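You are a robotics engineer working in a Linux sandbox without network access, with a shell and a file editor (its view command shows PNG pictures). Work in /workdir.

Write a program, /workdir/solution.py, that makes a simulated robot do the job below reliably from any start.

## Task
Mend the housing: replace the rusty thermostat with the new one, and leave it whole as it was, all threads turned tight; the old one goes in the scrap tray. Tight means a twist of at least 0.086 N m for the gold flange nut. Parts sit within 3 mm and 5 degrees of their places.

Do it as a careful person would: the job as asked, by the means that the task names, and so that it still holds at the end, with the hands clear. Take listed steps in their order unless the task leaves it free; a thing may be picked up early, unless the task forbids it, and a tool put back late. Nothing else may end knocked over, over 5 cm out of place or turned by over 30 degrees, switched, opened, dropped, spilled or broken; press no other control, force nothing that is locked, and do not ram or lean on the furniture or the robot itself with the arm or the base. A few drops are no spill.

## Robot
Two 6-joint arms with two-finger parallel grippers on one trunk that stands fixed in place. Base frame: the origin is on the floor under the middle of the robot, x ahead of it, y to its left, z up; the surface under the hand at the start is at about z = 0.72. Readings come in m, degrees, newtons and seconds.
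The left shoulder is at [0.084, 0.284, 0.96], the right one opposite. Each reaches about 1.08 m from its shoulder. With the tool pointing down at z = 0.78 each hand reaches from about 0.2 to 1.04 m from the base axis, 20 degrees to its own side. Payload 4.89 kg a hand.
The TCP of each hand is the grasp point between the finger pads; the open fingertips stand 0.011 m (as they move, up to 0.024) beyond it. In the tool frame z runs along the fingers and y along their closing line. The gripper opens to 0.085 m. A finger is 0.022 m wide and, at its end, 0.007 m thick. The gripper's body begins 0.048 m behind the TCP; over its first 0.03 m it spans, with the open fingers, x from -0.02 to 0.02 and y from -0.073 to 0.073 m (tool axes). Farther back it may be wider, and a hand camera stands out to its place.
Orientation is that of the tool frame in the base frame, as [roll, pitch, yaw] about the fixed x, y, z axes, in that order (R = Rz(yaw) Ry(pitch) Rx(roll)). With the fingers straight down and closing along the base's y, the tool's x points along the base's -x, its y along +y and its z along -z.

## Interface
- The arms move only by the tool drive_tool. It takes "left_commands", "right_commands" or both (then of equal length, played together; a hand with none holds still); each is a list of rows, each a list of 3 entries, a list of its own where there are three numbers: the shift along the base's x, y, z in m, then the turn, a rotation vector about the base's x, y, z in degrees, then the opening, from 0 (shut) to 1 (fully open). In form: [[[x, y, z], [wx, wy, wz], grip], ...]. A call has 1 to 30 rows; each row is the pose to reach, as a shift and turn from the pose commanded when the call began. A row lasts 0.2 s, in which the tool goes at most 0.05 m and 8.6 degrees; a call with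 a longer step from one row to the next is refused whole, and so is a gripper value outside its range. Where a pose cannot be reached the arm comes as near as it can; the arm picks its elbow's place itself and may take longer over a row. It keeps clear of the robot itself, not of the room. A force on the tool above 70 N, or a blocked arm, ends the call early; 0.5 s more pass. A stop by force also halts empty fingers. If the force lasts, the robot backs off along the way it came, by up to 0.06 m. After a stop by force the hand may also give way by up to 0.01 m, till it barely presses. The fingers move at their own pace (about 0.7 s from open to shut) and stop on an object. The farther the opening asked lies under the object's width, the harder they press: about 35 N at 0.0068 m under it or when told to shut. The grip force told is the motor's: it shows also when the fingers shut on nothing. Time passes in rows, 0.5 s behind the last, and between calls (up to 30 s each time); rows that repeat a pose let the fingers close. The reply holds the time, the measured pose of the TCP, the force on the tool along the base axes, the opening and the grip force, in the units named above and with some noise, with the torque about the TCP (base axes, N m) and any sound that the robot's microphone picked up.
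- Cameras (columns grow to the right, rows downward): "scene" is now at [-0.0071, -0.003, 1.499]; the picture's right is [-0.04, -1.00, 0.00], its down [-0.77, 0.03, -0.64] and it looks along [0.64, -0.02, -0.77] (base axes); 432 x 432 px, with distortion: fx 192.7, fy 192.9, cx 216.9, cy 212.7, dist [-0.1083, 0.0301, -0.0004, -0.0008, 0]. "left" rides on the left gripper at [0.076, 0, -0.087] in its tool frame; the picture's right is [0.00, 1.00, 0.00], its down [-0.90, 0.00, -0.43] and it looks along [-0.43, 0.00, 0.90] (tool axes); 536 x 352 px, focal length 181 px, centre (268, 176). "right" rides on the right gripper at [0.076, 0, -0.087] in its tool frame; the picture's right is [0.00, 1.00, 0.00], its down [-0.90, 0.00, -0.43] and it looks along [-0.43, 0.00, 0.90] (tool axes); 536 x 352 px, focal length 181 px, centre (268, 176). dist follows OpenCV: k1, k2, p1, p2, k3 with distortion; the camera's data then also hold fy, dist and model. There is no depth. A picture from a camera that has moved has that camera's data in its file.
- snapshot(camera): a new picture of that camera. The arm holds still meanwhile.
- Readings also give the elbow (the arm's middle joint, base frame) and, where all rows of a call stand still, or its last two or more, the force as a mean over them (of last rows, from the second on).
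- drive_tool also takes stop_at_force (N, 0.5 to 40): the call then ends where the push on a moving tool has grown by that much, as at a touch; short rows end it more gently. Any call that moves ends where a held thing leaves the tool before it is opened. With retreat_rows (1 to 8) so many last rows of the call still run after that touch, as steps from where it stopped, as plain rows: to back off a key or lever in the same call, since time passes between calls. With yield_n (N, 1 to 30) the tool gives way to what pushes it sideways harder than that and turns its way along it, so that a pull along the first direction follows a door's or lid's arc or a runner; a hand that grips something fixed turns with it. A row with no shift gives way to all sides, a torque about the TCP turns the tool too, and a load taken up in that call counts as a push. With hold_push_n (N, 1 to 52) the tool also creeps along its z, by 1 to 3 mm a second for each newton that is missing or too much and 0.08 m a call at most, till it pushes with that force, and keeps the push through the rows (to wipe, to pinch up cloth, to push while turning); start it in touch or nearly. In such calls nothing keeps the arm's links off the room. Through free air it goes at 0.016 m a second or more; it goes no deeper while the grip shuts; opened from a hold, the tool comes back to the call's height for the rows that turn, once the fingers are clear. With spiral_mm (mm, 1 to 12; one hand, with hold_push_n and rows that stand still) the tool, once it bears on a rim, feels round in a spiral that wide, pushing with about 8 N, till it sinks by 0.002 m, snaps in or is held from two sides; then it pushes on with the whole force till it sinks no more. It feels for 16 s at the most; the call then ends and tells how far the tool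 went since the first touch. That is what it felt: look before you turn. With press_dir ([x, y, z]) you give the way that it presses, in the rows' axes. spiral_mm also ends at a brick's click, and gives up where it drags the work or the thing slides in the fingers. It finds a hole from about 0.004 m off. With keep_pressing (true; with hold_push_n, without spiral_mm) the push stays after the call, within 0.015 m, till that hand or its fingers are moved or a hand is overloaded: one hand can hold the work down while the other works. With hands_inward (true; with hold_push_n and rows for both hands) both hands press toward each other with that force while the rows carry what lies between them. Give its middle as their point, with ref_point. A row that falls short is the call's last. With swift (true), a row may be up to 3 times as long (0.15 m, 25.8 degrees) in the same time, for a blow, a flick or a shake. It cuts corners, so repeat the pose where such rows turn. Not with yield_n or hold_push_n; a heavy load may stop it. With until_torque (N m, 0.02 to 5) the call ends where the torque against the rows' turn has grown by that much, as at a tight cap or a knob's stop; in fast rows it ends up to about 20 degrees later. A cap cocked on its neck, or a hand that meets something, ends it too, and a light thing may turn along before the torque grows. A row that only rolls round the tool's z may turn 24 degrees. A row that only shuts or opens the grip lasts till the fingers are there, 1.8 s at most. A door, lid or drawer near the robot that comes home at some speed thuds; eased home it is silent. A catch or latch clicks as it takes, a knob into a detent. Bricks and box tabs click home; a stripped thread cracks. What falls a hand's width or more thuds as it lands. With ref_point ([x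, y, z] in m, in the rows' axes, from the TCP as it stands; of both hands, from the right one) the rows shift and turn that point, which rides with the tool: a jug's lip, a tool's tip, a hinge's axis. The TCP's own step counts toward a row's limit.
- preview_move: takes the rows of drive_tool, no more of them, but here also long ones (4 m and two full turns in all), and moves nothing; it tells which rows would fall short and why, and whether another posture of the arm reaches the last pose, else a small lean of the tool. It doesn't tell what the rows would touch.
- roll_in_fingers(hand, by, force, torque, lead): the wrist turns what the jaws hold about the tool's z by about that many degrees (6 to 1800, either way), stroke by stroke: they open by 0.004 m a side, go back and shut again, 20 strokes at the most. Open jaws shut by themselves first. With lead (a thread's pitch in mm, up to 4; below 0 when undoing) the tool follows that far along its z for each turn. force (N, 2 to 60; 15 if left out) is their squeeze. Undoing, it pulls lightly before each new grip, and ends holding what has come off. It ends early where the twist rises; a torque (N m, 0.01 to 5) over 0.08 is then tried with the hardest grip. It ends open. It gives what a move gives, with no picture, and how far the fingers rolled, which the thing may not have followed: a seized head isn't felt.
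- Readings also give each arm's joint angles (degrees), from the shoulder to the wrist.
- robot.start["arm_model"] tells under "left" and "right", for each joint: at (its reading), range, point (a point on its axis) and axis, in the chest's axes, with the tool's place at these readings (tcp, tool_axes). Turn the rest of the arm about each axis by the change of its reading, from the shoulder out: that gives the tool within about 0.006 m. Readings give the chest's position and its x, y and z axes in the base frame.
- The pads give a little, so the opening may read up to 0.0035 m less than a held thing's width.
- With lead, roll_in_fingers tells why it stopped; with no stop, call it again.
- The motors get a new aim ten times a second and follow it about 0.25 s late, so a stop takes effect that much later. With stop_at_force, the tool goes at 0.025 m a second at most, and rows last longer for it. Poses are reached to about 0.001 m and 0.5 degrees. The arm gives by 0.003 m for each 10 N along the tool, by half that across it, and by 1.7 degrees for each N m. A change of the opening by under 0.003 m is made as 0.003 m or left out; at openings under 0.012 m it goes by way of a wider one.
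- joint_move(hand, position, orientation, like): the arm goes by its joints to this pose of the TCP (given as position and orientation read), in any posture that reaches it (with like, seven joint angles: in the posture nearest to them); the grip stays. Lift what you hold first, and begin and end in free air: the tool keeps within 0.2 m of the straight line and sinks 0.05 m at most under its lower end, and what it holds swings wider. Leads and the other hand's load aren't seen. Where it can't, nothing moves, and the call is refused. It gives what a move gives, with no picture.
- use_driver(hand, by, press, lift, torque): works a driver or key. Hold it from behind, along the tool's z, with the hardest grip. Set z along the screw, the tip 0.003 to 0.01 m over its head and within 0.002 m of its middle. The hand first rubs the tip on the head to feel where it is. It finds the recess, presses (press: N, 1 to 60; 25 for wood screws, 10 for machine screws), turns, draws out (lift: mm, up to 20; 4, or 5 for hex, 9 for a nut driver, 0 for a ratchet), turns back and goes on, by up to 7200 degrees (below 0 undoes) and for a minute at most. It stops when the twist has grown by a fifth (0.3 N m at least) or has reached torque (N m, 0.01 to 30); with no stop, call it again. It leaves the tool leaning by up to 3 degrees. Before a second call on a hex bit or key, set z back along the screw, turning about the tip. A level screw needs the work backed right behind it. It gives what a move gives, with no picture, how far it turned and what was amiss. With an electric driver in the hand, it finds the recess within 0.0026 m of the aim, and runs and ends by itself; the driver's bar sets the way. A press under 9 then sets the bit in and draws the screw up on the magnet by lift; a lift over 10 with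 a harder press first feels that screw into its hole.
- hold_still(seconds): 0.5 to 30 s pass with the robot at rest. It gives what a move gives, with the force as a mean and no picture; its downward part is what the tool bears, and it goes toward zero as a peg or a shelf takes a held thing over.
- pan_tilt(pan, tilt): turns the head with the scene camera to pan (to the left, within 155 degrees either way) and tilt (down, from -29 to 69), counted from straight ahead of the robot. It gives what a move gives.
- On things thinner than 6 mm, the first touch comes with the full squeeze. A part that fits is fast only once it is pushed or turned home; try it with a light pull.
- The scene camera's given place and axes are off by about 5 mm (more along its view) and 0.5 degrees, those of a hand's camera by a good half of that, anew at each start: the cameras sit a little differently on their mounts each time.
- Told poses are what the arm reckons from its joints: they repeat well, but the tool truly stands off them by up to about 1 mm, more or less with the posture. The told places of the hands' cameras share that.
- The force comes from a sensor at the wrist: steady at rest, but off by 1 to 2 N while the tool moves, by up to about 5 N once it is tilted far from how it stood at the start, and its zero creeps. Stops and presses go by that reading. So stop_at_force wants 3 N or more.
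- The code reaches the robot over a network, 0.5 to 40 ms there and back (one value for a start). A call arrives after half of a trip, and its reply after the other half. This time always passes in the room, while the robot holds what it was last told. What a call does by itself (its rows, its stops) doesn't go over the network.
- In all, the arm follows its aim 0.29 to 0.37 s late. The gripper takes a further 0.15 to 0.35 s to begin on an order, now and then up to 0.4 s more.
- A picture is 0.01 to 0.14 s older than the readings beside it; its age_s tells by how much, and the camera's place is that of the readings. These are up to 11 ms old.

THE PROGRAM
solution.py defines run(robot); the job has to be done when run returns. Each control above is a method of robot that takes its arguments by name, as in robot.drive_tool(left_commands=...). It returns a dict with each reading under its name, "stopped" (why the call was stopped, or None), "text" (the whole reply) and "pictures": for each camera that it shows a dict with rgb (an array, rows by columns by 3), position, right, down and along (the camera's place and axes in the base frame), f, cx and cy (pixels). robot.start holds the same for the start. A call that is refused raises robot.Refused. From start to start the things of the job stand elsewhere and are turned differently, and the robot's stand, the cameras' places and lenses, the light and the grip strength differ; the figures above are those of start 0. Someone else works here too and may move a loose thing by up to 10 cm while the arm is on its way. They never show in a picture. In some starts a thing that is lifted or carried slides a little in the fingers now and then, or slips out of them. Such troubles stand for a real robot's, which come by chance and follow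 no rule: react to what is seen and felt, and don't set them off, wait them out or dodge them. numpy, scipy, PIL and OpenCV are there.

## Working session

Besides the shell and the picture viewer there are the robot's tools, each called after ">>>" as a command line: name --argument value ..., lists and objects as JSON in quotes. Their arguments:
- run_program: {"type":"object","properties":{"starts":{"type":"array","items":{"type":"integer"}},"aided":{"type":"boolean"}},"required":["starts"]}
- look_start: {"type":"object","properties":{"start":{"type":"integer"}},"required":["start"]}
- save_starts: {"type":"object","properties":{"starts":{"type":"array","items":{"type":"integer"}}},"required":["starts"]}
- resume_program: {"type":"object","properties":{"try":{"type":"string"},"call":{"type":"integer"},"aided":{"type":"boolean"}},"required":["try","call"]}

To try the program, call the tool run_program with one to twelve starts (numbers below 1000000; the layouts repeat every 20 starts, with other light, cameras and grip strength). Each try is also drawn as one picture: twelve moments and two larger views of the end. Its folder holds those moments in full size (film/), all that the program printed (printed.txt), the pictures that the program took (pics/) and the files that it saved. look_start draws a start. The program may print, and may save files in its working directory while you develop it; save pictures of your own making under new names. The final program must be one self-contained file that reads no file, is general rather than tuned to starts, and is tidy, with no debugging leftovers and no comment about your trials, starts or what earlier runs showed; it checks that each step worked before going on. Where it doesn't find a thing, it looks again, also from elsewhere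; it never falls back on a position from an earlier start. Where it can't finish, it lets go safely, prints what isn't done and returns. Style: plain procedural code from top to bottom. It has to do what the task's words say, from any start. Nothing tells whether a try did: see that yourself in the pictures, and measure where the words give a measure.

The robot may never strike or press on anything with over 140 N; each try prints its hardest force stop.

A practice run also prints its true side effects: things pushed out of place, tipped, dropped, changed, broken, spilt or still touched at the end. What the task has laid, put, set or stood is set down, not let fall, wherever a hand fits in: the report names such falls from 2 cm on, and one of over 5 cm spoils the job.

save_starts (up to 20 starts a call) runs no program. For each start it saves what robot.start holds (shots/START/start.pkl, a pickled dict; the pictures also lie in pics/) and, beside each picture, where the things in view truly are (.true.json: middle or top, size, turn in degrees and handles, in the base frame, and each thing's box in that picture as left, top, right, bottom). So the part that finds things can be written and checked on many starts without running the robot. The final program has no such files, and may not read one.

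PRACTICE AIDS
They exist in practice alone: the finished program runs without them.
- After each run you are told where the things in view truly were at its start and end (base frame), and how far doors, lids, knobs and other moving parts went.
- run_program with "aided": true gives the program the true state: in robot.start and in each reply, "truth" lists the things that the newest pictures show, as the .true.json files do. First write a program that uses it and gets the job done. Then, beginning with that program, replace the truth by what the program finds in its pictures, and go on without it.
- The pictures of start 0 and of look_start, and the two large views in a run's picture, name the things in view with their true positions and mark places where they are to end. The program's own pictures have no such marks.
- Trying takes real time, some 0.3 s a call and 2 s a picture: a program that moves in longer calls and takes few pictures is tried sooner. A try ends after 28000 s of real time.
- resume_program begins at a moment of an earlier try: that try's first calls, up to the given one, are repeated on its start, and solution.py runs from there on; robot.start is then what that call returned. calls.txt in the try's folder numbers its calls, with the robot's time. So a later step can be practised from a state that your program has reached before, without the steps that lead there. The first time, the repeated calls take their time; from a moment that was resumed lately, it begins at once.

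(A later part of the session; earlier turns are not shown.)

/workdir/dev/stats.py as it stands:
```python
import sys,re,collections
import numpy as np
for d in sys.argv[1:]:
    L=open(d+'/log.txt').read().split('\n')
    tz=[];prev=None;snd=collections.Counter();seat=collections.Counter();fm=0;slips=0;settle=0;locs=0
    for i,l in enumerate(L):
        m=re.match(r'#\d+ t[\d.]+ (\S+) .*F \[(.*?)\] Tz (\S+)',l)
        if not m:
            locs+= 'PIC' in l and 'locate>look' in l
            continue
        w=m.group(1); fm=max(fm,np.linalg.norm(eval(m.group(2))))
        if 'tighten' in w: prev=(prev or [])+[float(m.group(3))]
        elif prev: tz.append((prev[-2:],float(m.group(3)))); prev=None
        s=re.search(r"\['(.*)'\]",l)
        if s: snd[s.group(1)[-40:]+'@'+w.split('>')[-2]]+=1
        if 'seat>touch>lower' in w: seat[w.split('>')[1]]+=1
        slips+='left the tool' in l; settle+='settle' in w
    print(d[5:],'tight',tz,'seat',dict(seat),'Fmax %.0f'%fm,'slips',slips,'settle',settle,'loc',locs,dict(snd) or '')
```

>>> run_program --starts '[51,52,56,57,58]' --aided true

```text
start 51: the program ran to its end; ended at 1200 s after 461 calls; force stops 0; side effects: none; picture: runs/020_start51/film.png
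truly, at the start (base frame, m): new thermostat middle [0.577, -0.127, 0.745], turned -158.0 degrees; coolant outlet middle [0.668, 0.006, 0.809], turned -135.0 degrees; gold flange nut middle [0.704, 0.042, 0.799], turned -135.0 degrees; gold flange nut middle [0.633, -0.029, 0.799], turned -135.0 degrees; scrap tray top [0.444, -0.025, 0.724], turned -132.0 degrees; piston middle [0.692, 0.199, 0.733], turned 135.0 degrees; scrap tray middle [0.444, -0.025, 0.735], turned -132.0 degrees; inner pad middle [0.744, 0.252, 0.728], turned -45.0 degrees; dust boot middle [0.77, 0.115, 0.728], turned 135.0 degrees; leaflet middle [0.796, -0.224, 0.853], turned -120.0 degrees; outer pad middle [0.832, 0.163, 0.728], turned -43.0 degrees
truly, at the end (base frame, m): coolant outlet middle [0.668, 0.006, 0.809], turned -136.0 degrees; gold flange nut middle [0.704, 0.042, 0.799], turned -31.0 degrees; gold flange nut middle [0.633, -0.029, 0.799], turned -157.0 degrees; rusty thermostat middle [0.443, -0.027, 0.749], turned -135.0 degrees; scrap tray top [0.444, -0.025, 0.724], turned -132.0 degrees; dust boot middle [0.77, 0.115, 0.728], turned 135.0 degrees; piston middle [0.692, 0.199, 0.733], turned 135.0 degrees; outer pad middle [0.832, 0.163, 0.728], turned -43.0 degrees; grease tub middle [0.884, 0.066, 0.732], turned -135.0 degrees; leaflet middle [0.796, -0.224, 0.853], turned -120.0 degrees; inner pad middle [0.744, 0.252, 0.728], turned -45.0 degrees; green box inner wall middle [0.872, 0.238, 0.721], turned to -0.0 degrees (shut 90.0, open 0.0); scrap tray middle [0.444, -0.025, 0.735], turned -132.0 degrees; green box wall top middle [0.891, 0.257, 0.721], turned to -0.0 degrees (shut 90.0, open 0.0); green box front wall middle [0.91, 0.277, 0.721], turned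 to -0.0 degrees (shut 90.0, open 0.0); green box right front ear middle [0.998, 0.187, 0.721], turned to -0.0 degrees (shut 90.0, open 0.0)
truly, parts that move: green box inner wall turns from 90 (shut) to 0 (open) degrees: -0 at the start, -0 to -0 on the way, -0 at the end; green box wall top turns from 90 (shut) to 0 (open) degrees: -0 at the start, -0 to -0 on the way, -0 at the end; green box left front ear turns from 90 (shut) to 0 (open) degrees: -0 at the start, -0 to -0 on the way, -0 at the end; green box front wall turns from 90 (shut) to 0 (open) degrees: -0 at the start, -0 to -0 on the way, -0 at the end; green box right front ear turns from 90 (shut) to 0 (open) degrees: -0 at the start, -0 to -0 on the way, -0 at the end
Looking for the first nut again.
Looking for the second nut again.
Looking for the new thermostat again.
Looking for the first nut again.
The housing is mended.
t 1199.7 calls 461 pics 102

start 52: the program ran to its end; ended at 1267 s after 510 calls; force stops 0; side effects: none; picture: runs/020_start52/film.png
truly, at the start (base frame, m): new thermostat middle [0.659, -0.006, 0.745], turned 84.0 degrees; coolant outlet middle [0.739, 0.148, 0.809], turned -135.0 degrees; gold flange nut middle [0.704, 0.112, 0.799], turned -135.0 degrees; scrap tray top [0.542, -0.117, 0.724], turned -142.0 degrees; scrap tray middle [0.542, -0.117, 0.735], turned -142.0 degrees; leaflet middle [0.864, -0.213, 0.853], turned -129.0 degrees; piston middle [0.762, 0.341, 0.733], turned 135.0 degrees
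truly, at the end (base frame, m): coolant outlet middle [0.739, 0.147, 0.809], turned -135.0 degrees; gold flange nut middle [0.774, 0.183, 0.799], turned -32.0 degrees; gold flange nut middle [0.704, 0.112, 0.799], turned 88.0 degrees; rusty thermostat middle [0.544, -0.116, 0.749], turned -135.0 degrees; scrap tray top [0.542, -0.117, 0.724], turned -142.0 degrees; dust boot middle [0.841, 0.257, 0.728], turned 135.0 degrees; piston middle [0.762, 0.341, 0.733], turned 135.0 degrees; outer pad middle [0.903, 0.305, 0.728], turned -43.0 degrees; grease tub middle [0.955, 0.208, 0.732], turned -135.0 degrees; inner pad middle [0.815, 0.393, 0.728], turned -45.0 degrees; green box inner wall middle [0.943, 0.38, 0.721], turned to -0.0 degrees (shut 90.0, open 0.0); green box wall top middle [0.962, 0.399, 0.721], turned to -0.0 degrees (shut 90.0, open 0.0); green box front wall middle [0.981, 0.418, 0.721], turned to -0.0 degrees (shut 90.0, open 0.0); green box right front ear middle [1.069, 0.328, 0.721], turned to -0.0 degrees (shut 90.0, open 0.0); green box left front ear middle [0.891, 0.506, 0.721], turned to -0.0 degrees (shut 90.0, open 0.0)
truly, parts that move: green box inner wall turns from 90 (shut) to 0 (open) degrees: -0 at the start, -0 to -0 on the way, -0 at the end; green box wall top turns from 90 (shut) to 0 (open) degrees: -0 at the start, -0 to -0 on the way, -0 at the end; green box left front ear turns from 90 (shut) to 0 (open) degrees: -0 at the start, -0 to -0 on the way, -0 at the end; green box front wall turns from 90 (shut) to 0 (open) degrees: -0 at the start, -0 to -0 on the way, -0 at the end; green box right front ear turns from 90 (shut) to 0 (open) degrees: -0 at the start, -0 to -0 on the way, -0 at the end
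Looking for the first nut again.
Looking for the first nut again.
Looking for the second nut again.
The housing is mended.
t 1267.3 calls 510 pics 85

start 56: the program ran to its end; ended at 928 s after 365 calls; force stops 0; side effects: none; picture: runs/020_start56/film.png
truly, at the start (base frame, m): new thermostat middle [0.515, 0.017, 0.745], turned -95.0 degrees; coolant outlet middle [0.668, 0.006, 0.809], turned -135.0 degrees; gold flange nut middle [0.704, 0.042, 0.799], turned -135.0 degrees; gold flange nut middle [0.633, -0.029, 0.799], turned -135.0 degrees; scrap tray top [0.442, -0.109, 0.724], turned 49.0 degrees; leaflet middle [0.728, -0.313, 0.853], turned -127.0 degrees; scrap tray middle [0.442, -0.109, 0.735], turned 49.0 degrees; piston middle [0.692, 0.199, 0.733], turned 135.0 degrees; inner pad middle [0.744, 0.252, 0.728], turned -45.0 degrees; dust boot middle [0.77, 0.115, 0.728], turned 135.0 degrees; outer pad middle [0.832, 0.163, 0.728], turned -43.0 degrees
truly, at the end (base frame, m): coolant outlet middle [0.669, 0.007, 0.809], turned -135.0 degrees; gold flange nut middle [0.704, 0.042, 0.799], turned -31.0 degrees; gold flange nut middle [0.633, -0.029, 0.799], turned -32.0 degrees; rusty thermostat middle [0.44, -0.107, 0.749], turned -135.0 degrees; scrap tray top [0.442, -0.109, 0.724], turned 49.0 degrees; dust boot middle [0.77, 0.115, 0.728], turned 135.0 degrees; piston middle [0.692, 0.199, 0.733], turned 135.0 degrees; outer pad middle [0.832, 0.163, 0.728], turned -43.0 degrees; grease tub middle [0.884, 0.066, 0.732], turned -135.0 degrees; inner pad middle [0.744, 0.252, 0.728], turned -45.0 degrees; green box inner wall middle [0.872, 0.238, 0.721], turned to -0.0 degrees (shut 90.0, open 0.0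); green box wall top middle [0.891, 0.257, 0.721], turned to -0.0 degrees (shut 90.0, open 0.0); leaflet middle [0.728, -0.313, 0.853], turned -127.0 degrees; scrap tray middle [0.442, -0.109, 0.735], turned 49.0 degrees; green box front wall middle [0.91, 0.277, 0.721], turned to -0.0 degrees (shut 90.0, open 0.0); green box right front ear middle [0.998, 0.187, 0.721], turned to -0.0 degrees (shut 90.0, open 0.0)
truly, parts that move: green box inner wall turns from 90 (shut) to 0 (open) degrees: -0 at the start, -0 to -0 on the way, -0 at the end; green box wall top turns from 90 (shut) to 0 (open) degrees: -0 at the start, -0 to -0 on the way, -0 at the end; green box left front ear turns from 90 (shut) to 0 (open) degrees: -0 at the start, -0 to -0 on the way, -0 at the end; green box front wall turns from 90 (shut) to 0 (open) degrees: -0 at the start, -0 to -0 on the way, -0 at the end; green box right front ear turns from 90 (shut) to 0 (open) degrees: -0 at the start, -0 to -0 on the way, -0 at the end
Looking for the second nut again.
Looking for the outlet again.
Looking for the outlet again.
The housing is mended.
t 928.3 calls 365 pics 73

start 57: the program ran to its end; ended at 1318 s after 507 calls; force stops 0; side effects: none; picture: runs/020_start57/film.png
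truly, at the start (base frame, m): new thermostat middle [0.48, 0.042, 0.745], turned -145.0 degrees; coolant outlet middle [0.668, 0.006, 0.809], turned -135.0 degrees; gold flange nut middle [0.704, 0.042, 0.799], turned -135.0 degrees; gold flange nut middle [0.633, -0.029, 0.799], turned -135.0 degrees; scrap tray top [0.589, -0.165, 0.724], turned 50.0 degrees; leaflet middle [0.807, -0.276, 0.853], turned -128.0 degrees; scrap tray middle [0.589, -0.165, 0.735], turned 50.0 degrees; piston middle [0.692, 0.199, 0.733], turned 135.0 degrees; inner pad middle [0.744, 0.252, 0.728], turned -45.0 degrees; dust boot middle [0.77, 0.115, 0.728], turned 135.0 degrees
truly, at the end (base frame, m): coolant outlet middle [0.669, 0.006, 0.809], turned -135.0 degrees; gold flange nut middle [0.704, 0.042, 0.799], turned -150.0 degrees; gold flange nut middle [0.633, -0.029, 0.799], turned -32.0 degrees; rusty thermostat middle [0.585, -0.163, 0.749], turned -135.0 degrees; scrap tray top [0.589, -0.165, 0.724], turned 50.0 degrees; dust boot middle [0.77, 0.115, 0.728], turned 135.0 degrees; piston middle [0.692, 0.199, 0.733], turned 135.0 degrees; outer pad middle [0.832, 0.163, 0.728], turned -43.0 degrees; grease tub middle [0.884, 0.066, 0.732], turned -135.0 degrees; inner pad middle [0.744, 0.252, 0.728], turned -45.0 degrees; scrap tray middle [0.589, -0.165, 0.735], turned 50.0 degrees; green box inner wall middle [0.872, 0.238, 0.721], turned to -0.0 degrees (shut 90.0, open 0.0); leaflet middle [0.807, -0.276, 0.853], turned -128.0 degrees; green box wall top middle [0.891, 0.257, 0.721], turned to -0.0 degrees (shut 90.0, open 0.0); green box front wall middle [0.91, 0.277, 0.721], turned to -0.0 degrees (shut 90.0, open 0.0); green box right front ear middle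 [0.998, 0.187, 0.721], turned to -0.0 degrees (shut 90.0, open 0.0)
truly, parts that move: green box inner wall turns from 90 (shut) to 0 (open) degrees: -0 at the start, -0 to -0 on the way, -0 at the end; green box wall top turns from 90 (shut) to 0 (open) degrees: -0 at the start, -0 to -0 on the way, -0 at the end; green box left front ear turns from 90 (shut) to 0 (open) degrees: -0 at the start, -0 to -0 on the way, -0 at the end; green box front wall turns from 90 (shut) to 0 (open) degrees: -0 at the start, -0 to -0 on the way, -0 at the end; green box right front ear turns from 90 (shut) to 0 (open) degrees: -0 at the start, -0 to -0 on the way, -0 at the end
Looking for the second nut again.
Looking for the old thermostat again.
Looking for the new thermostat again.
Looking for the outlet again.
Looking for the second nut again.
The housing is mended.
t 1318.2 calls 507 pics 116

start 58: the program ran to its end; ended at 1294 s after 488 calls; force stops 0; side effects: none; picture: runs/020_start58/film.png
truly, at the start (base frame, m): new thermostat middle [0.594, 0.069, 0.745], turned -100.0 degrees; coolant outlet middle [0.739, 0.077, 0.809], turned -135.0 degrees; gold flange nut middle [0.774, 0.112, 0.799], turned -135.0 degrees; gold flange nut middle [0.704, 0.042, 0.799], turned -135.0 degrees; scrap tray top [0.491, -0.065, 0.724], turned -96.0 degrees; leaflet middle [0.774, -0.189, 0.853], turned -146.0 degrees; scrap tray middle [0.491, -0.065, 0.735], turned -96.0 degrees; piston middle [0.762, 0.27, 0.733], turned 135.0 degrees; inner pad middle [0.815, 0.322, 0.728], turned -45.0 degrees; dust boot middle [0.841, 0.186, 0.728], turned 135.0 degrees
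truly, at the end (base frame, m): coolant outlet middle [0.74, 0.077, 0.809], turned -135.0 degrees; gold flange nut middle [0.774, 0.112, 0.799], turned -32.0 degrees; gold flange nut middle [0.704, 0.042, 0.799], turned 86.0 degrees; rusty thermostat middle [0.49, -0.064, 0.749], turned -135.0 degrees; scrap tray top [0.491, -0.065, 0.724], turned -96.0 degrees; dust boot middle [0.841, 0.186, 0.728], turned 135.0 degrees; piston middle [0.762, 0.27, 0.733], turned 135.0 degrees; outer pad middle [0.903, 0.234, 0.728], turned -43.0 degrees; grease tub middle [0.955, 0.137, 0.732], turned -135.0 degrees; inner pad middle [0.815, 0.322, 0.728], turned -45.0 degrees; leaflet middle [0.774, -0.189, 0.853], turned -146.0 degrees; green box inner wall middle [0.943, 0.309, 0.721], turned to -0.0 degrees (shut 90.0, open 0.0); green box wall top middle [0.962, 0.328, 0.721], turned to -0.0 degrees (shut 90.0, open 0.0); green box front wall middle [0.981, 0.348, 0.721], turned to -0.0 degrees (shut 90.0, open 0.0); green box right front ear middle [1.069, 0.258, 0.721], turned to -0.0 degrees (shut 90.0, open 0.0); scrap tray middle [0.491, -0.065, 0.735], turned -96.0 degrees
truly, parts that move: green box inner wall turns from 90 (shut) to 0 (open) degrees: -0 at the start, -0 to -0 on the way, -0 at the end; green box wall top turns from 90 (shut) to 0 (open) degrees: -0 at the start, -0 to -0 on the way, -0 at the end; green box left front ear turns from 90 (shut) to 0 (open) degrees: -0 at the start, -0 to -0 on the way, -0 at the end; green box front wall turns from 90 (shut) to 0 (open) degrees: -0 at the start, -0 to -0 on the way, -0 at the end; green box right front ear turns from 90 (shut) to 0 (open) degrees: -0 at the start, -0 to -0 on the way, -0 at the end
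Looking for the first nut again.
Looking for the second nut again.
Looking for the first nut again.
The housing is mended.
t 1294.1 calls 488 pics 111
```

```bash
cd /workdir; python3 dev/stats.py runs/019_* runs/020_* | cut -c1-200; for r in runs/020_*; do echo $r $(grep -c "recover>unscrew" $r/log.txt); grep -h "DROP" $r/log.txt | cut -c1-70; done
```

```text
019_start51 tight [([0.12, 0.19], -0.01)] seat {'fit': 2, 'screw_on': 5} Fmax 10 slips 7 settle 4 loc 8 
019_start52 tight [([0.15, 0.16], 0.0)] seat {'fit': 2, 'screw_on': 9} Fmax 11 slips 7 settle 3 loc 10 
019_start53 tight [([0.14, 0.17], -0.01), ([0.15, 0.16], 0.0)] seat {'fit': 6, 'screw_on': 6} Fmax 8 slips 0 settle 2 loc 12 
019_start54 tight [([0.14, 0.16], 0.0), ([0.14, 0.14], -0.01)] seat {'fit': 2, 'screw_on': 6} Fmax 11 slips 0 settle 1 loc 10 
019_start55 tight [([0.14, 0.15], -0.02), ([0.14, 0.16], -0.02)] seat {'fit': 6, 'screw_on': 2} Fmax 11 slips 0 settle 0 loc 10 
019_start56 tight [([0.14, 0.15], -0.03), ([0.16, 0.14], -0.01)] seat {'fit': 10, 'screw_on': 6} Fmax 9 slips 2 settle 1 loc 16 
020_start51 tight [([0.12, 0.21], 0.01), ([0.18, 0.15], -0.02)] seat {'fit': 6, 'screw_on': 6} Fmax 8 slips 0 settle 0 loc 12 
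020_start52 tight [([0.16, 0.18], -0.03), ([0.11, 0.21], -0.03)] seat {'fit': 6, 'screw_on': 10} Fmax 11 slips 0 settle 8 loc 12 
020_start56 tight [([0.16, 0.22], 0.01), ([0.18, 0.14], 0.01)] seat {'fit': 2, 'screw_on': 2} Fmax 9 slips 1 settle 2 loc 10 
020_start57 tight [([0.16, 0.17], -0.02), ([0.14, 0.21], -0.02)] seat {'fit': 10, 'screw_on': 6} Fmax 11 slips 0 settle 1 loc 14 
020_start58 tight [([0.17, 0.17], -0.01), ([0.12, 0.18], -0.02)] seat {'fit': 5, 'screw_on': 6} Fmax 7 slips 0 settle 1 loc 10 
runs/020_start51 24
   DROP first nut up at [-0.0357 -0.0358  0.0994]
   DROP second nut up at [0.0352 0.0352 0.0998]
   DROP new thermostat down at [ 0.0003 -0.      0.0458]
   DROP first nut down at [-0.0353 -0.035   0.0952]
runs/020_start52 96
   DROP first nut up at [-0.0352 -0.0353  0.092 ]
   DROP first nut down at [-0.0351 -0.0356  0.0917]
   DROP second nut down at [0.0355 0.0354 0.0952]
runs/020_start56 8
   DROP second nut up at [0.036  0.035  0.0993]
   DROP outlet up at [0.0002 0.0001 0.0824]
runs/020_start57 20
   DROP second nut up at [0.0352 0.035  0.0914]
   DROP old thermostat up at [-0.0001 -0.0001  0.0704]
   DROP new thermostat down at [ 0.0004 -0.0005  0.0888]
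   DROP outlet down at [-0.0003 -0.0001  0.0852]
   DROP second nut down at [0.0361 0.0351 0.0841]
runs/020_start58 16
   DROP first nut up at [-0.0358 -0.036   0.0909]
   DROP second nut up at [0.0359 0.0346 0.099 ]
   DROP first nut down at [-0.0353 -0.0354  0.0957]
```

```bash
cd /workdir; cat dev/p2_see.py
```

```text
# ---------------------------------------------------------------- pictures

def wood_colour(rgb):
    """The bench's colour: the commonest warm colour in a picture that shows much of it."""
    pixels = cv2.blur(rgb.astype(np.float32), (3, 3))[:230:2, ::2].reshape(-1, 3) + 1
    pixels = pixels[(pixels[:, 1] > 35) & (pixels[:, 0] < 250)]
    tone = np.log(pixels[:, :2] / pixels[:, 1:])
    grey = np.percentile(tone.sum(1), 5)
    warm = (tone.sum(1) > max(grey + 0.3, 0.35)) & (tone[:, 0] > 0) & (tone[:, 0] < 0.85) & (tone[:, 1] > 0.1)
    if warm.sum() < 500:
        return None
    near = warm
    for _ in range(5):
        closer = warm & (np.abs(tone - np.median(tone[near], axis=0)).max(1) < 0.1)
        near = closer if closer.any() else near
    return np.median(pixels[near], axis=0)


def ramp(value, low, high):
    return np.clip((value - low) / (high - low), 0, 1).astype(np.float32)


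def colour_maps(rgb):
    """Maps of how much each pixel looks like each material, with the wood as the reference."""
    scaled = cv2.GaussianBlur(rgb.astype(np.float32), (0, 0), 0.6) / state["wood"].astype(np.float32)
    red, green, blue = np.moveaxis(scaled, 2, 0)
    redness = np.log((red + 0.06) / (green + 0.06))
    blueness = np.log((blue + 0.06) / (green + 0.06))
    woody = (np.abs(redness) < 0.15) & (np.abs(blueness) < 0.2) & (green > 0.25)
    level = float(np.median(green[woody])) if woody.sum() > 2000 else 1.0
    light = (red + green) / (2 * level)
    glare = ramp(rgb[..., :2].min(2).astype(float), 235, 250) * ramp(-blueness, -0.35, -0.2)
    gold = np.maximum(ramp((green - blue) / (green + 0.6 * level), 0.0, 0.35), glare)
    copper, tray = ramp(redness, 0.1, 0.5), ramp(redness, 0.45, 0.7)
    plate = ramp(blueness - redness, 0.45, 0.7) * ramp(light, 0.2, 0.35) * ramp(light, 2.0, 1.7)
    grey = np.maximum(ramp(blueness - redness, 0.1, 0.35) * ramp(light, 1.2, 0.7), ramp(light, 0.25, 0.12))
    rust = np.maximum(ramp(redness, 0.08, 0.25) * ramp(light, 1.1, 0.8), ramp(light, 0.4, 0.2))
    return {"tone": np.log(scaled + 0.15),
            "light": np.log(light + 0.15),
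            "shade": -np.log(light + 0.15),
            "dark": 1 - ramp(light, 0.0, 1.0),
            "cool": (blue - red) / level,
            "gold": gold,
            "copper": copper,
            "brass": np.maximum(gold, copper) * ramp(light, 0.2, 0.45) * (1 - tray),
            "rust": rust * ramp(redness, -0.2, 0.0) * (1 - tray),
            "grey": grey * (1 - plate),
            "steel": 1 - woody.astype(np.float32),
            "wood": woody.astype(np.float32),
            "plate": plate,
            "tray": tray}


def with_detail(view):
    """A view with two more maps: the edges' directions, and gold that is no part of a straight stripe."""
    tone = view["tone"]
    slope = cv2.Sobel(tone, -1, 1, 0, scale=1 / 8) + 1j * cv2.Sobel(tone, -1, 0, 1, scale=1 / 8)
    edge = (slope ** 2).mean(2) / ((np.abs(slope) ** 2).mean(2) + 0.04 ** 2)
    stripes = [average(tone, np.abs(kernel_axes(35, 1, yaw)[0]) < 0.6) for yaw in range(0, 180, 10)]
    speck = view["gold"] * ramp(np.abs(tone - np.array(stripes)).max(3).min(0), 0.06, 0.2)
    return dict(view, edge=np.dstack([edge.real, edge.imag]).astype(np.float32), speck=speck)


def finger_mask(shape, opening):
    """Where the gripper itself shows in its camera's picture."""
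    inner = 1420 * opening / 2
    top = np.interp(opening, [0, 0.03, 0.05, 0.085], [193, 193, 195, 203])
    side = np.array([[0, 296], [inner * 1.1 - 2, 296], [inner - 3, top + 20], [inner - 3, top], [inner + 24, top],
                     [inner + 42, top + 33], [inner + 85, top + 40], [270, top + 125], [270, 360], [0, 360]])
    mask = np.zeros(shape, np.uint8)
    for sign in (1, -1):
        cv2.fillPoly(mask, [np.round(side * [sign, 1] + [shape[1] / 2, 0]).astype(np.int32)], 1)
    return mask


def make_view(picture, opening):
    view = colour_maps(picture["rgb"])
    view.update(position=np.array(picture["position"], float), f=picture["f"],
                axes=np.array([picture["right"], picture["down"], picture["along"]], float),
                centre=np.array([picture["cx"], picture["cy"]]) - 0.5,
                clear=1 - finger_mask(picture["rgb"].shape[:2], opening).astype(np.float32))
    return view


def camera(view, mount=None):
    """The camera's place and axes, corrected for how it sits on its mount."""
    mount = state["mount"] if mount is None else mount
    return view["position"] + mount[:3] @ view["axes"] / 1000, turn(mount[3:]) @ view["axes"]


def project(view, points, mount=None):
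    position, axes = camera(view, mount)
    local = (np.asarray(points) - position) @ axes.T
    return view["centre"] + view["f"] * local[..., :2] / np.maximum(local[..., 2:], 0.005)


def sample(image, pixels):
    pixels = np.asarray(pixels, np.float32)
    grid = pixels.reshape(-1, pixels.shape[-2], 2)
    return cv2.remap(image, grid[..., 0], grid[..., 1], cv2.INTER_LINEAR).reshape(pixels.shape[:-1])


def plan_grid(centre, half, cell, z):
    steps = np.arange(-round(half / cell), round(half / cell) + 1) * cell
    x, y = np.meshgrid(centre[0] + steps, centre[1] + steps)
    return np.dstack([x, y, np.full_like(x, z)])


def plan(views, name, grid):
    """A colour map as seen from above on a level plane, averaged over the views that show it."""
    total, seen = np.zeros((2,) + grid.shape[:2], np.float32)
    for view in views:
        pixels = project(view, grid)
        clear = sample(view["clear"], pixels)
        total += clear * sample(view[name], pixels)
        seen += clear
    return total / np.maximum(seen, 1e-3)


def average(image, kernel):
    kernel = kernel.astype(np.float32)
    return cv2.filter2D(image, -1, kernel / kernel.sum(), borderType=cv2.BORDER_CONSTANT)


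def kernel_axes(half, cell, yaw=0.0):
    local = plan_grid((0, 0), half, cell, 0) @ spin(yaw)
    return local[..., 0], local[..., 1]


def annulus(cell, low, high):
    radius = np.hypot(*kernel_axes(high + cell, cell))
    return (radius >= low) & (radius <= high)


def patchiness(image, cell, size):
    """By how much a disc of this size outdoes its surroundings on both sides, in the direction where it does least."""
    around, sides = annulus(cell, 1.6 * size, 2.4 * size), []
    for yaw in range(0, 180, 15):
        sides.append(average(image, around & (np.abs(kernel_axes(2.4 * size + cell, cell, yaw)[0]) < 0.8 * size)))
    return average(image, annulus(cell, 0, size)) - np.max(sides, axis=0)


def distances(grid, point):
    return np.hypot(grid[..., 0] - point[0], grid[..., 1] - point[1])


def best_first(rated):
    return sorted(rated, key=lambda item: -item[0])


def peak(score, grid):
    index = np.unravel_index(np.argmax(score), score.shape)
    return float(score[index]), grid[index].copy()


# ---------------------------------------------------------------- fitting shapes to edges

def outline(view, pieces, hiding, pose):
    """Points on the visible outline of convex pieces, with outward normals in the picture."""
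    every = pieces + hiding
    flat = [project(view, place(pose, piece)).astype(np.float32) for piece in every]
    hulls = [cv2.convexHull(pixels, returnPoints=False)[:, 0] for pixels in flat]
    sides = []
    for pixels, hull in zip(flat, hulls):
        along = np.roll(pixels[hull], -1, 0) - pixels[hull]
        length = np.linalg.norm(along, axis=1) + 1e-6
        sides.append((pixels[hull], np.c_[along[:, 1], -along[:, 0]] / length[:, None], length))
    points, normals = [], []
    for i, piece in enumerate(pieces):
        _, normal, length = sides[i]
        ends = np.cumsum(length)
        stations = np.arange(0.75, min(ends[-1], 3000), 1.5)
        side = np.searchsorted(ends, stations)
        share = ((ends[side] - stations) / length[side])[:, None]
        point = piece[hulls[i][side]] * share + piece[np.roll(hulls[i], -1)[side]] * (1 - share)
        pixels = project(view, place(pose, point))
        keep = np.ones(len(point), bool)
        for j, (corner, outward, _) in enumerate(sides):
            if j != i:
                outside = (pixels @ outward.T - (corner * outward).sum(1)).max(1)
                keep &= outside > (0.1 if j < len(pieces) else 1.5)
        points.append(point[keep])
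        normals.append(normal[side][keep])
    return np.concatenate(points), np.concatenate(normals)


def find_edges(view, layer, pose, reach):
    """For the outline of a layer: the edge next to each point in the picture, and its weight."""
    colour, pieces, hiding = layer
    points, normals = outline(view, pieces, hiding, pose)
    if len(points):
        pixels = project(view, place(pose, points))
        keep = sample(view["clear"], pixels) > 0.99
        points, normals, pixels = points[keep], normals[keep], pixels[keep]
    if not len(points):
        return None
    steps = np.arange(-reach - 1, reach + 1.01, 0.25)
    profile = sample(view[colour], pixels[:, None] + steps[None, :, None] * normals[:, None])
    fall = profile[:, :-6] - profile[:, 6:]
    best = np.argmax(fall[:, 1:-1], axis=1) + 1
    before, top, after = (fall[np.arange(len(best)), best + k] for k in (-1, 0, 1))
    crest = (top >= before) & (top >= after)
    offset = steps[3:-3][best] + 0.25 * np.clip((after - before) / (2 * (2 * top - before - after) + 1e-6), -1, 1)
    return points, normals, pixels + offset[:, None] * normals, crest * ramp(top, 0.04, 0.2)


def nudged(pose, change):
    return pose[0] + change[:3] / 1000, turn(change[3:6]) @ pose[1]


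def refine(views, layers, pose, freedom, reaches=(4, 2.5, 1.5, 1.5), calibrate=False):
    """Fit a shape to the edges in the views.

    freedom tells how far the pose may be off along x, y, z (mm) and about them (degrees).
    Returns the pose and the share of the outline that then lies on an edge.
    """
    spread = np.r_[freedom, [3, 3, 3, 0.3, 0.3, 0.3] if calibrate else []]
    free = spread > 0
    values, support = np.zeros(len(spread)), 0.0
    for reach in reaches:
        edges = [(view, find_edges(view, layer, nudged(pose, values), reach)) for view in views for layer in layers]
        edges = [(view, found) for view, found in edges if found is not None]
        if not edges:
            return pose, 0.0
        weight = np.concatenate([found[3] for _, found in edges])

        def misses(unknown):
            values[free] = unknown
            moved, mount = nudged(pose, values), values[6:] if calibrate else None
            return np.concatenate([((project(view, place(moved, points), mount) - edge) * normals).sum(1)
                                   for view, (points, normals, edge, _) in edges])

        def residuals(unknown):
            scale = reach / 4
            miss = misses(unknown)
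            return np.r_[np.sqrt(weight * np.log1p((miss / scale) ** 2)) * np.sign(miss) * scale,
                         unknown / spread[free]]

        solution = least_squares(residuals, values[free], x_scale=spread[free], max_nfev=12).x
        support = float(np.mean((np.abs(misses(solution)) < 0.8) * weight))
        if calibrate:
            state["mount"] = values[6:].copy()
    return nudged(pose, values), support


def painted(view, paint, pose):
    """A small drawing of a painted part, piece by piece, and the map from the view's pixels to it."""
    flat = [project(view, place(pose, piece)) for _, piece in paint]
    low, high = np.concatenate(flat).min(0), np.concatenate(flat).max(0)
    zoom = 52 / max(high - low)
    shift = 36 - zoom * (low + high) / 2
    away = np.array([piece.mean(0) for _, piece in paint]) - (view["position"] - pose[0]) @ pose[1]
    drawing = np.zeros((72, 72), np.uint8)
    for i in np.lexsort((-np.linalg.norm(away, axis=1), -np.abs(away[:, 2]).round(6))):
        hull = cv2.convexHull(np.round((flat[i] * zoom + shift) * 16).astype(np.int32))
        cv2.fillConvexPoly(drawing, hull, int(i) + 1, shift=4)
    return drawing, np.c_[np.eye(2) * zoom, shift]


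def likeness(views, paint, pose):
    """How well the views show a part at a pose: by its materials against what is round it, and by its edges."""
    materials, sums = {material for material, _ in paint}, np.zeros(4)
    for view in views:
        drawing, matrix = painted(view, paint, pose)
        patch = {key: cv2.warpAffine(view[key], matrix, drawing.shape) for key in materials | {"clear", "edge"}}
        clear, weight = patch["clear"], 0.3 + 0.7 * patch["clear"]
        band = clear * (drawing == 0) * (cv2.dilate(drawing, np.ones((11, 11), np.uint8)) > 0)
        contrast = {key: clear * (patch[key] - (band * patch[key]).sum() / (band.sum() + 1)) for key in materials}
        slope = (cv2.Sobel(drawing, cv2.CV_32F, 1, 0) + 1j * cv2.Sobel(drawing, cv2.CV_32F, 0, 1)) ** 2
        slope /= np.abs(slope) + 1
        sums += (sum(contrast[material][drawing == i + 1].sum() for i, (material, _) in enumerate(paint)),
                 weight[drawing > 0].sum(),
                 (clear * (slope.real * patch["edge"][..., 0] + slope.imag * patch["edge"][..., 1])).sum(),
                 (weight * np.abs(slope)).sum())
    return sums[0] / sums[1] + 1.5 * sums[2] / (sums[3] + 1)


def climb(rate, pose, size, scales):
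    """Shift and turn a pose in steps for as long as its rating grows. Returns the rating and the pose."""
    best = rate(pose)
    for scale in scales:
        for _ in range(4):
            before = best
            for step in np.r_[np.eye(6), -np.eye(6)] * scale:
                trial = nudged(pose, step * np.repeat([1000 * size, 60], 3))
                score = rate(trial)
                if score > best:
                    best, pose = score, trial
            if best == before:
                break
    return best, pose


# ---------------------------------------------------------------- finding things

def spot_housing(views, around):
    """The blue base plate: a rectangle of its size with bare wood all round."""
    cell = 0.003
    grid = plan_grid(around, 0.5, cell, state["bench"] + 0.004)
    plate, wood = plan(views, "plate", grid), plan(views, "wood", grid)
    best = (0.0, None)
    for yaw in range(0, 180, 4):
        x, y = kernel_axes(0.12, cell, yaw)
        outside = np.maximum(np.abs(x) - 0.080, np.abs(y) - 0.055)
        inner, outer = (outside < -0.001) & (outside > -0.016), (outside > 0.001) & (outside < 0.014)
        score, position = peak(average(plate, inner) * average(wood, outer), grid)
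        if score > best[0]:
            best = (score, (at_height(position, state["bench"]), spin(yaw)))
    return best


def spot_tray(views, around):
    """The red square of the scrap tray."""
    cell = 0.003
    grid = plan_grid(around, 0.5, cell, state["bench"] + 0.022)
    red = plan(views, "tray", grid)
    best = (0.0, None)
    for yaw in range(0, 90, 5):
        x, y = kernel_axes(0.12, cell, yaw)
        outside = np.maximum(np.abs(x), np.abs(y)) - 0.060
        score, position = peak(average(red, outside < 0) - average(red, (outside > 0.004) & (outside < 0.02)), grid)
        if score > best[0]:
            best = (score, (at_height(position, state["bench"]), spin(yaw)))
    return best


def covered(view, pieces, pose):
    """Which pixels fall on the picture of these convex pieces."""
    mask = np.zeros(view["clear"].shape, np.uint8)
    for piece in pieces:
        hull = cv2.convexHull(np.clip(project(view, place(pose, piece)), -2000, 2000).astype(np.float32))
        cv2.fillConvexPoly(mask, np.round(hull * 16).astype(np.int32), 1, shift=4)
    return cv2.dilate(mask, np.ones((3, 3), np.uint8)).astype(np.float32)


def with_struts(views, pose):
    """A thermostat's pose turned so that its x runs along one of the three struts."""
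    yaws = np.arange(0, 360, 2.0)
    radii = np.linspace(9, 18, 10)
    ridge = np.c_[radii, np.zeros(10), np.interp(radii, [6.5, 20], [STRUT_TOP, 31])] / 1000
    points = np.array([ridge @ spin(yaw).T for yaw in yaws])
    score = np.zeros(len(yaws))
    for view in views:
        pixels = project(view, place(pose, points))
        light = sample(view["light"], pixels)
        clear = sample(view["clear"] * (1 - covered(view, [PIN], pose)), pixels)
        before, after = light - np.roll(light, 8, 0), light - np.roll(light, -8, 0)
        clear = clear * np.roll(clear, 8, 0) * np.roll(clear, -8, 0)
        score += np.sqrt(np.abs((clear * (before + after)).mean(1)) + 0.01) * np.sqrt(
            (clear * np.minimum(np.abs(before), np.abs(after))).mean(1))
    score = score.reshape(3, -1).sum(0)
    score = sum(np.roll(score, k) for k in range(-3, 4)) + sum(np.roll(score, k) for k in range(-1, 2))
    return pose[0], pose[1] @ spin(yaws[np.argmax(score)])


def score_nut(views, grid, cell):
    body = grid + 0.007 * UP
    brass = plan(views, "gold", body) * (1 - plan(views, "copper", body))
    around = average(brass, annulus(cell, 0.012, 0.02))
    ring_shape = average(brass, annulus(cell, 0.004, 0.008)) - around - np.maximum(around - 0.25, 0)
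    hole = average(plan(views, "dark", grid + 0.010 * UP), annulus(cell, 0, 0.0025))
    return [(np.maximum(ring_shape, 0) * (0.5 + hole), yaw) for yaw in (0, 20, 40)]


def score_thermostat(views, grid, cell):
    disc = grid + 0.031 * UP
    brass = plan(views, "gold", disc) * (1 - plan(views, "copper", disc))
    face = average(brass, annulus(cell, 0.012, 0.022)) - average(brass, annulus(cell, 0.028, 0.036))
    rim = average(plan(views, "dark", disc), annulus(cell, 0.0235, 0.027))
    pin = average(plan(views, "copper", grid + 0.049 * UP), annulus(cell, 0, 0.005))
    return [(1.5 * np.maximum(face, 0) * (0.3 + rim) * (0.3 + pin), 0)]


def score_outlet(views, grid, cell):
    dark = plan(views, "dark", grid + 0.007 * UP) * (1 - plan(views, "tray", grid + 0.007 * UP))
    mouth = average(plan(views, "dark", grid + 0.058 * UP), annulus(cell, 0, 0.014))
    scores = []
    for yaw in range(0, 180, 5):
        x, y = kernel_axes(0.08, cell, yaw)
        outside = np.minimum(np.hypot(x, y) - 0.034, np.hypot(np.maximum(np.abs(x) - 0.05, 0), y) - 0.011)
        edge = average(dark, (outside < 0) & (outside > -0.01)) - average(dark, (outside > 0.003) & (outside < 0.013))
        scores.append((2 * np.maximum(edge, 0) * mouth, yaw))
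    return scores


def bare_distance(views, grid, cell):
    """For each point of the bench: how far it is to anything that isn't bare wood."""
    wood = np.max([average(plan([view], "wood", grid), np.ones((3, 3))) for view in views], axis=0)
    return cv2.distanceTransform(np.pad(wood > 0.55, 1).astype(np.uint8), cv2.DIST_L2, 5)[1:-1, 1:-1] * cell
```

```bash
cd /workdir; grep -E "DROP|recover>unscrew|sightings" runs/020_start52/log.txt | cut -c1-135 | sed 's/handle>//' | sed -n 1,75p
```

```text
   DROP first nut up at [-0.0352 -0.0353  0.092 ]
   = sightings first nut ((1.447, [0.7038 0.1132 0.801 ] y47.2 t0.0 az0), (1.131, [0.7038 0.1127 0.811 ] y180.0 t180.0 az159), (0.985, 
   = sightings first nut ((1.460, [0.7037 0.1128 0.801 ] y-133.4 t1.5 az44), (1.459, [0.7039 0.1132 0.801 ] y109.4 t1.5 az1), (1.456, [
#67 t187.2 recover>unscrew>travel [0.7044, 0.113, 0.8802] y-164.8  F [-0.3, -0.4, 0.1] Tz 0.0 w 0.0241 g 0.0  
#68 t189.2 recover>unscrew>travel>lower [0.7038, 0.1126, 0.8532] y-164.7  F [0.8, -0.7, 0.4] Tz 0.01 w 0.0241 g 0.1  
#69 t190.1 recover>unscrew>take [0.7041, 0.1125, 0.8443] y-164.7  F [0.2, 0.2, -0.1] Tz 0.0 w 0.0241 g 0.0  
#70 t191.6 recover>unscrew>take>lower [0.7038, 0.1126, 0.828] y-164.7  F [-0.2, -0.5, 0.7] Tz 0.01 w 0.0241 g 0.1  
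#71 t192.8 recover>unscrew>take>shut_on [0.7038, 0.1128, 0.8281] y-164.7  F [-0.1, -0.6, 0.6] Tz 0.0 w 0.0127 g 34.3  
#72 t195.5 recover>unscrew [0.7037, 0.1126, 0.8279] y75.1  F [-0.1, -0.5, -0.3] Tz -0.02 w 0.0133 g 34.1  
#73 t196.6 recover>unscrew>comes_off [0.7036, 0.1128, 0.8312] y75.0  F [0.0, 0.0, 0.1] Tz 0.0 w 0.0127 g 34.1  
#74 t197.6 recover>unscrew [0.7036, 0.1128, 0.8469] y75.0  F [0.3, 0.2, -0.3] Tz -0.01 w 0.0127 g 34.2  
   = sightings first nut ((1.317, [0.5956 0.1245 0.721 ] y-75.0 t0.0 az0), (1.183, [0.5954 0.1242 0.7295] y-110.2 t174.9 az135), (0.918
   = sightings first nut ((1.545, [0.5956 0.1245 0.72  ] y-12.2 t0.0 az-97), (1.538, [0.5958 0.1243 0.72  ] y169.2 t2.7 az144), (1.537,
   DROP first nut down at [-0.0351 -0.0356  0.0917]
   = sightings first nut ((1.429, [0.7038 0.113  0.801 ] y-131.4 t0.0 az0), (1.096, [0.7041 0.1129 0.81  ] y-110.0 t178.2 az23), (0.974
   = sightings first nut ((1.429, [0.7038 0.113  0.801 ] y47.8 t0.0 az0), (1.424, [0.7038 0.113  0.801 ] y-130.0 t0.6 az90), (1.419, [0
#256 t600.8 recover>unscrew>travel [0.7041, 0.1132, 0.8802] y-165.4  F [0.0, 0.6, -0.1] Tz 0.01 w 0.0241 g 0.0  
#257 t602.9 recover>unscrew>travel>lower [0.7042, 0.1131, 0.8533] y-165.2  F [-0.2, -0.1, 0.5] Tz -0.01 w 0.0241 g 0.0  
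#258 t603.8 recover>unscrew>take [0.7043, 0.113, 0.8443] y-165.2  F [0.0, 0.5, 0.4] Tz 0.01 w 0.0241 g 0.0  
#259 t605.2 recover>unscrew>take>lower [0.7042, 0.1129, 0.8279] y-165.2  F [-0.4, 0.6, 0.6] Tz -0.01 w 0.0241 g 0.1  
#260 t606.5 recover>unscrew>take>shut_on [0.7042, 0.1129, 0.828] y-165.2  F [-0.4, 0.5, 0.9] Tz 0.0 w 0.0127 g 33.4  
#261 t609.2 recover>unscrew [0.7039, 0.1131, 0.8277] y74.7  F [-1.1, 0.3, 0.6] Tz -0.01 w 0.0133 g 34.1  
#262 t610.2 recover>unscrew>comes_off [0.7039, 0.1131, 0.8277] y74.6  F [0.2, -0.4, -7.8] Tz 0.02 w 0.0133 g 33.7  
#263 t611.1 recover>unscrew>comes_off [0.7039, 0.1131, 0.8277] y74.6  F [-1.7, 0.2, 0.6] Tz 0.01 w 0.0133 g 33.7  
#264 t615.6 recover>unscrew>regrip [0.7041, 0.1129, 0.8282] y-165.2  F [-0.2, -0.9, -0.1] Tz -0.01 w 0.0133 g 34.3  
#265 t618.2 recover>unscrew [0.7038, 0.1128, 0.828] y74.7  F [-0.2, 0.0, -0.3] Tz -0.02 w 0.0133 g 33.4  
#266 t619.3 recover>unscrew>comes_off [0.7038, 0.1128, 0.828] y74.5  F [0.4, -0.2, -8.4] Tz -0.02 w 0.0133 g 33.9  
#267 t620.2 recover>unscrew>comes_off [0.7038, 0.1128, 0.828] y74.5  F [-1.2, 0.4, -0.2] Tz -0.01 w 0.0133 g 33.5  
#268 t624.9 recover>unscrew>regrip [0.7044, 0.113, 0.8287] y-165.3  F [-0.4, 1.6, -0.2] Tz -0.02 w 0.0133 g 34.2  
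#269 t627.5 recover>unscrew [0.704, 0.1131, 0.8284] y74.7  F [-1.7, 3.3, -0.4] Tz -0.01 w 0.0127 g 34.0  
#270 t628.6 recover>unscrew>comes_off [0.704, 0.1131, 0.8284] y74.7  F [0.5, 3.1, -6.6] Tz -0.01 w 0.0127 g 33.7  
#271 t629.4 recover>unscrew>comes_off [0.704, 0.1131, 0.8284] y74.7  F [-1.2, 3.9, -0.3] Tz 0.0 w 0.0127 g 33.6  
#272 t633.9 recover>unscrew>regrip [0.704, 0.1129, 0.8285] y-165.4  F [-1.7, 2.8, 0.7] Tz 0.0 w 0.0127 g 33.7  
#273 t636.6 recover>unscrew [0.7039, 0.1129, 0.8283] y74.7  F [-0.6, -0.4, 0.4] Tz -0.02 w 0.0133 g 34.3  
#274 t637.6 recover>unscrew>comes_off [0.7039, 0.1129, 0.8283] y74.6  F [0.6, -0.6, -7.7] Tz 0.01 w 0.0133 g 33.9  
#275 t638.5 recover>unscrew>comes_off [0.7039, 0.1129, 0.8283] y74.6  F [-1.0, 0.0, 0.4] Tz -0.01 w 0.0133 g 33.7  
#276 t643.1 recover>unscrew>regrip [0.7042, 0.1128, 0.8287] y-165.4  F [-0.5, 1.5, 0.3] Tz -0.01 w 0.0133 g 34.1  
#277 t645.8 recover>unscrew [0.7041, 0.1135, 0.8284] y74.4 lean1 F [-0.6, 2.2, 0.4] Tz 0.0 w 0.0133 g 33.7  
#278 t646.9 recover>unscrew>comes_off [0.7041, 0.1134, 0.8284] y74.4  F [0.8, 2.7, -5.6] Tz 0.01 w 0.0133 g 33.8  
#279 t647.8 recover>unscrew>comes_off [0.7041, 0.1134, 0.8284] y74.4  F [-0.9, 3.2, 0.5] Tz 0.01 w 0.0133 g 33.6  
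#280 t652.2 recover>unscrew>regrip [0.7043, 0.1129, 0.8285] y-165.5  F [0.7, 0.9, 0.4] Tz -0.01 w 0.0133 g 34.1  
#281 t654.9 recover>unscrew [0.7039, 0.1131, 0.8282] y74.6  F [-0.9, 1.2, -0.1] Tz 0.0 w 0.0133 g 33.8  
#282 t656.0 recover>unscrew>comes_off [0.7039, 0.1131, 0.8283] y74.4  F [0.1, 0.5, -7.5] Tz 0.0 w 0.0133 g 34.1  
#283 t656.8 recover>unscrew>comes_off [0.7039, 0.1131, 0.8282] y74.4  F [-1.4, 0.7, 0.1] Tz 0.0 w 0.0133 g 33.6  
#284 t661.3 recover>unscrew>regrip [0.7041, 0.1129, 0.8286] y-165.4  F [0.2, -0.3, 0.2] Tz 0.0 w 0.0133 g 33.0  
#285 t664.0 recover>unscrew [0.704, 0.1132, 0.8283] y74.6  F [-1.4, 2.7, 0.0] Tz -0.02 w 0.0133 g 33.2  
#286 t665.0 recover>unscrew>comes_off [0.704, 0.1132, 0.8283] y74.8  F [0.3, 3.6, -6.3] Tz 0.0 w 0.0133 g 33.8  
#287 t665.9 recover>unscrew>comes_off [0.704, 0.1132, 0.8283] y74.8  F [-1.5, 4.0, -0.1] Tz 0.0 w 0.0133 g 34.0  
#288 t670.8 recover>unscrew>regrip [0.7041, 0.113, 0.8285] y-165.3  F [-0.2, -0.3, 0.8] Tz -0.01 w 0.0133 g 33.8  
#289 t673.5 recover>unscrew [0.7041, 0.1133, 0.8281] y74.6  F [-1.9, 3.3, 0.4] Tz -0.01 w 0.0133 g 33.5  
#290 t674.5 recover>unscrew>comes_off [0.7041, 0.1133, 0.8282] y74.5  F [0.3, 2.4, -5.8] Tz 0.0 w 0.0133 g 33.8  
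#291 t675.4 recover>unscrew>comes_off [0.7041, 0.1133, 0.8282] y74.5  F [-1.5, 3.2, 0.3] Tz 0.01 w 0.0133 g 33.4  
#292 t679.9 recover>unscrew>regrip [0.7043, 0.113, 0.8286] y-165.6  F [-0.2, 0.4, 0.2] Tz 0.0 w 0.0133 g 33.8  
#293 t682.5 recover>unscrew [0.704, 0.112, 0.8286] y74.7  F [-3.6, -0.7, 0.5] Tz -0.01 w 0.0133 g 33.7  
#294 t683.6 recover>unscrew>comes_off [0.7043, 0.1124, 0.8313] y74.5  F [-1.7, -0.5, 0.1] Tz 0.0 w 0.0133 g 33.6  
#295 t684.7 recover>unscrew [0.7043, 0.1126, 0.8472] y74.5  F [0.4, -0.1, -0.3] Tz -0.01 w 0.0133 g 33.2  
   = sightings first nut ((1.287, [0.5403 0.1434 0.7215] y-135.0 t0.0 az0), (1.097, [0.5406 0.1435 0.7303] y30.0 t165.0 az-60), (0.927,
   = sightings first nut ((1.570, [0.5403 0.1434 0.72  ] y47.2 t0.0 az0), (1.566, [0.5403 0.1431 0.72  ] y-71.4 t2.6 az94), (1.559, [0.
   DROP second nut down at [0.0355 0.0354 0.0952]
   = sightings second nut ((1.413, [0.7744 0.184  0.801 ] y-68.6 t0.0 az0), (1.058, [0.7744 0.1835 0.81  ] y0.0 t180.0 az110), (0.990, 
   = sightings second nut ((1.433, [0.7743 0.1835 0.801 ] y48.2 t1.2 az46), (1.432, [0.7748 0.1836 0.8005] y110.8 t0.0 az-94), (1.432, 
#396 t969.8 recover>unscrew>travel [0.7745, 0.1837, 0.8802] y-164.9  F [0.4, 0.2, 0.2] Tz 0.01 w 0.0241 g 0.1  
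#397 t971.9 recover>unscrew>travel>lower [0.7746, 0.1836, 0.8538] y-164.9  F [0.4, -0.3, 0.6] Tz 0.01 w 0.0241 g 0.0  
#398 t972.8 recover>unscrew>take [0.7744, 0.1838, 0.8442] y-164.9  F [-0.2, -0.4, -0.3] Tz 0.02 w 0.0241 g 0.0  
#399 t974.2 recover>unscrew>take>lower [0.7747, 0.1835, 0.8288] y-164.9  F [0.0, 0.2, -0.1] Tz -0.01 w 0.0241 g 0.0  
#400 t975.5 recover>unscrew>take>shut_on [0.7747, 0.1835, 0.8289] y-164.9  F [-0.2, 0.1, 0.2] Tz -0.01 w 0.0127 g 33.7  
#401 t978.3 recover>unscrew [0.7744, 0.1834, 0.8286] y75.0  F [-0.3, 0.1, -0.4] Tz -0.01 w 0.0127 g 33.9  
#402 t979.3 recover>unscrew>comes_off [0.7744, 0.1834, 0.8286] y75.0  F [0.0, -0.4, -8.2] Tz 0.01 w 0.0127 g 33.5  
#403 t980.2 recover>unscrew>comes_off [0.7744, 0.1834, 0.8286] y75.0  F [-1.5, 0.4, -0.2] Tz 0.01 w 0.0127 g 33.9  
#404 t984.7 recover>unscrew>regrip [0.7747, 0.1835, 0.8287] y-165.2  F [0.5, 0.1, -0.1] Tz -0.01 w 0.0127 g 33.6  
#405 t987.5 recover>unscrew [0.7745, 0.1839, 0.8283] y74.9  F [0.0, 0.0, 0.3] Tz -0.02 w 0.0127 g 33.7  
#406 t988.5 recover>unscrew>comes_off [0.7746, 0.1838, 0.8283] y75.0  F [0.5, 2.6, -6.0] Tz 0.0 w 0.0127 g 33.4  
#407 t990.2 recover>unscrew>comes_off [0.7746, 0.1839, 0.8283] y74.9  F [-0.1, -0.3, 0.1] Tz 0.0 w 0.0127 g 33.9  
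#408 t995.5 recover>unscrew>regrip [0.7749, 0.1837, 0.8299] y-164.8  F [0.1, 0.3, 2.4] Tz -0.02 w 0.0127 g 33.9  
#409 t998.2 recover>unscrew [0.7747, 0.1841, 0.829] y75.0  F [-1.1, -0.1, 0.6] Tz 0.0 w 0.0133 g 34.0  
```

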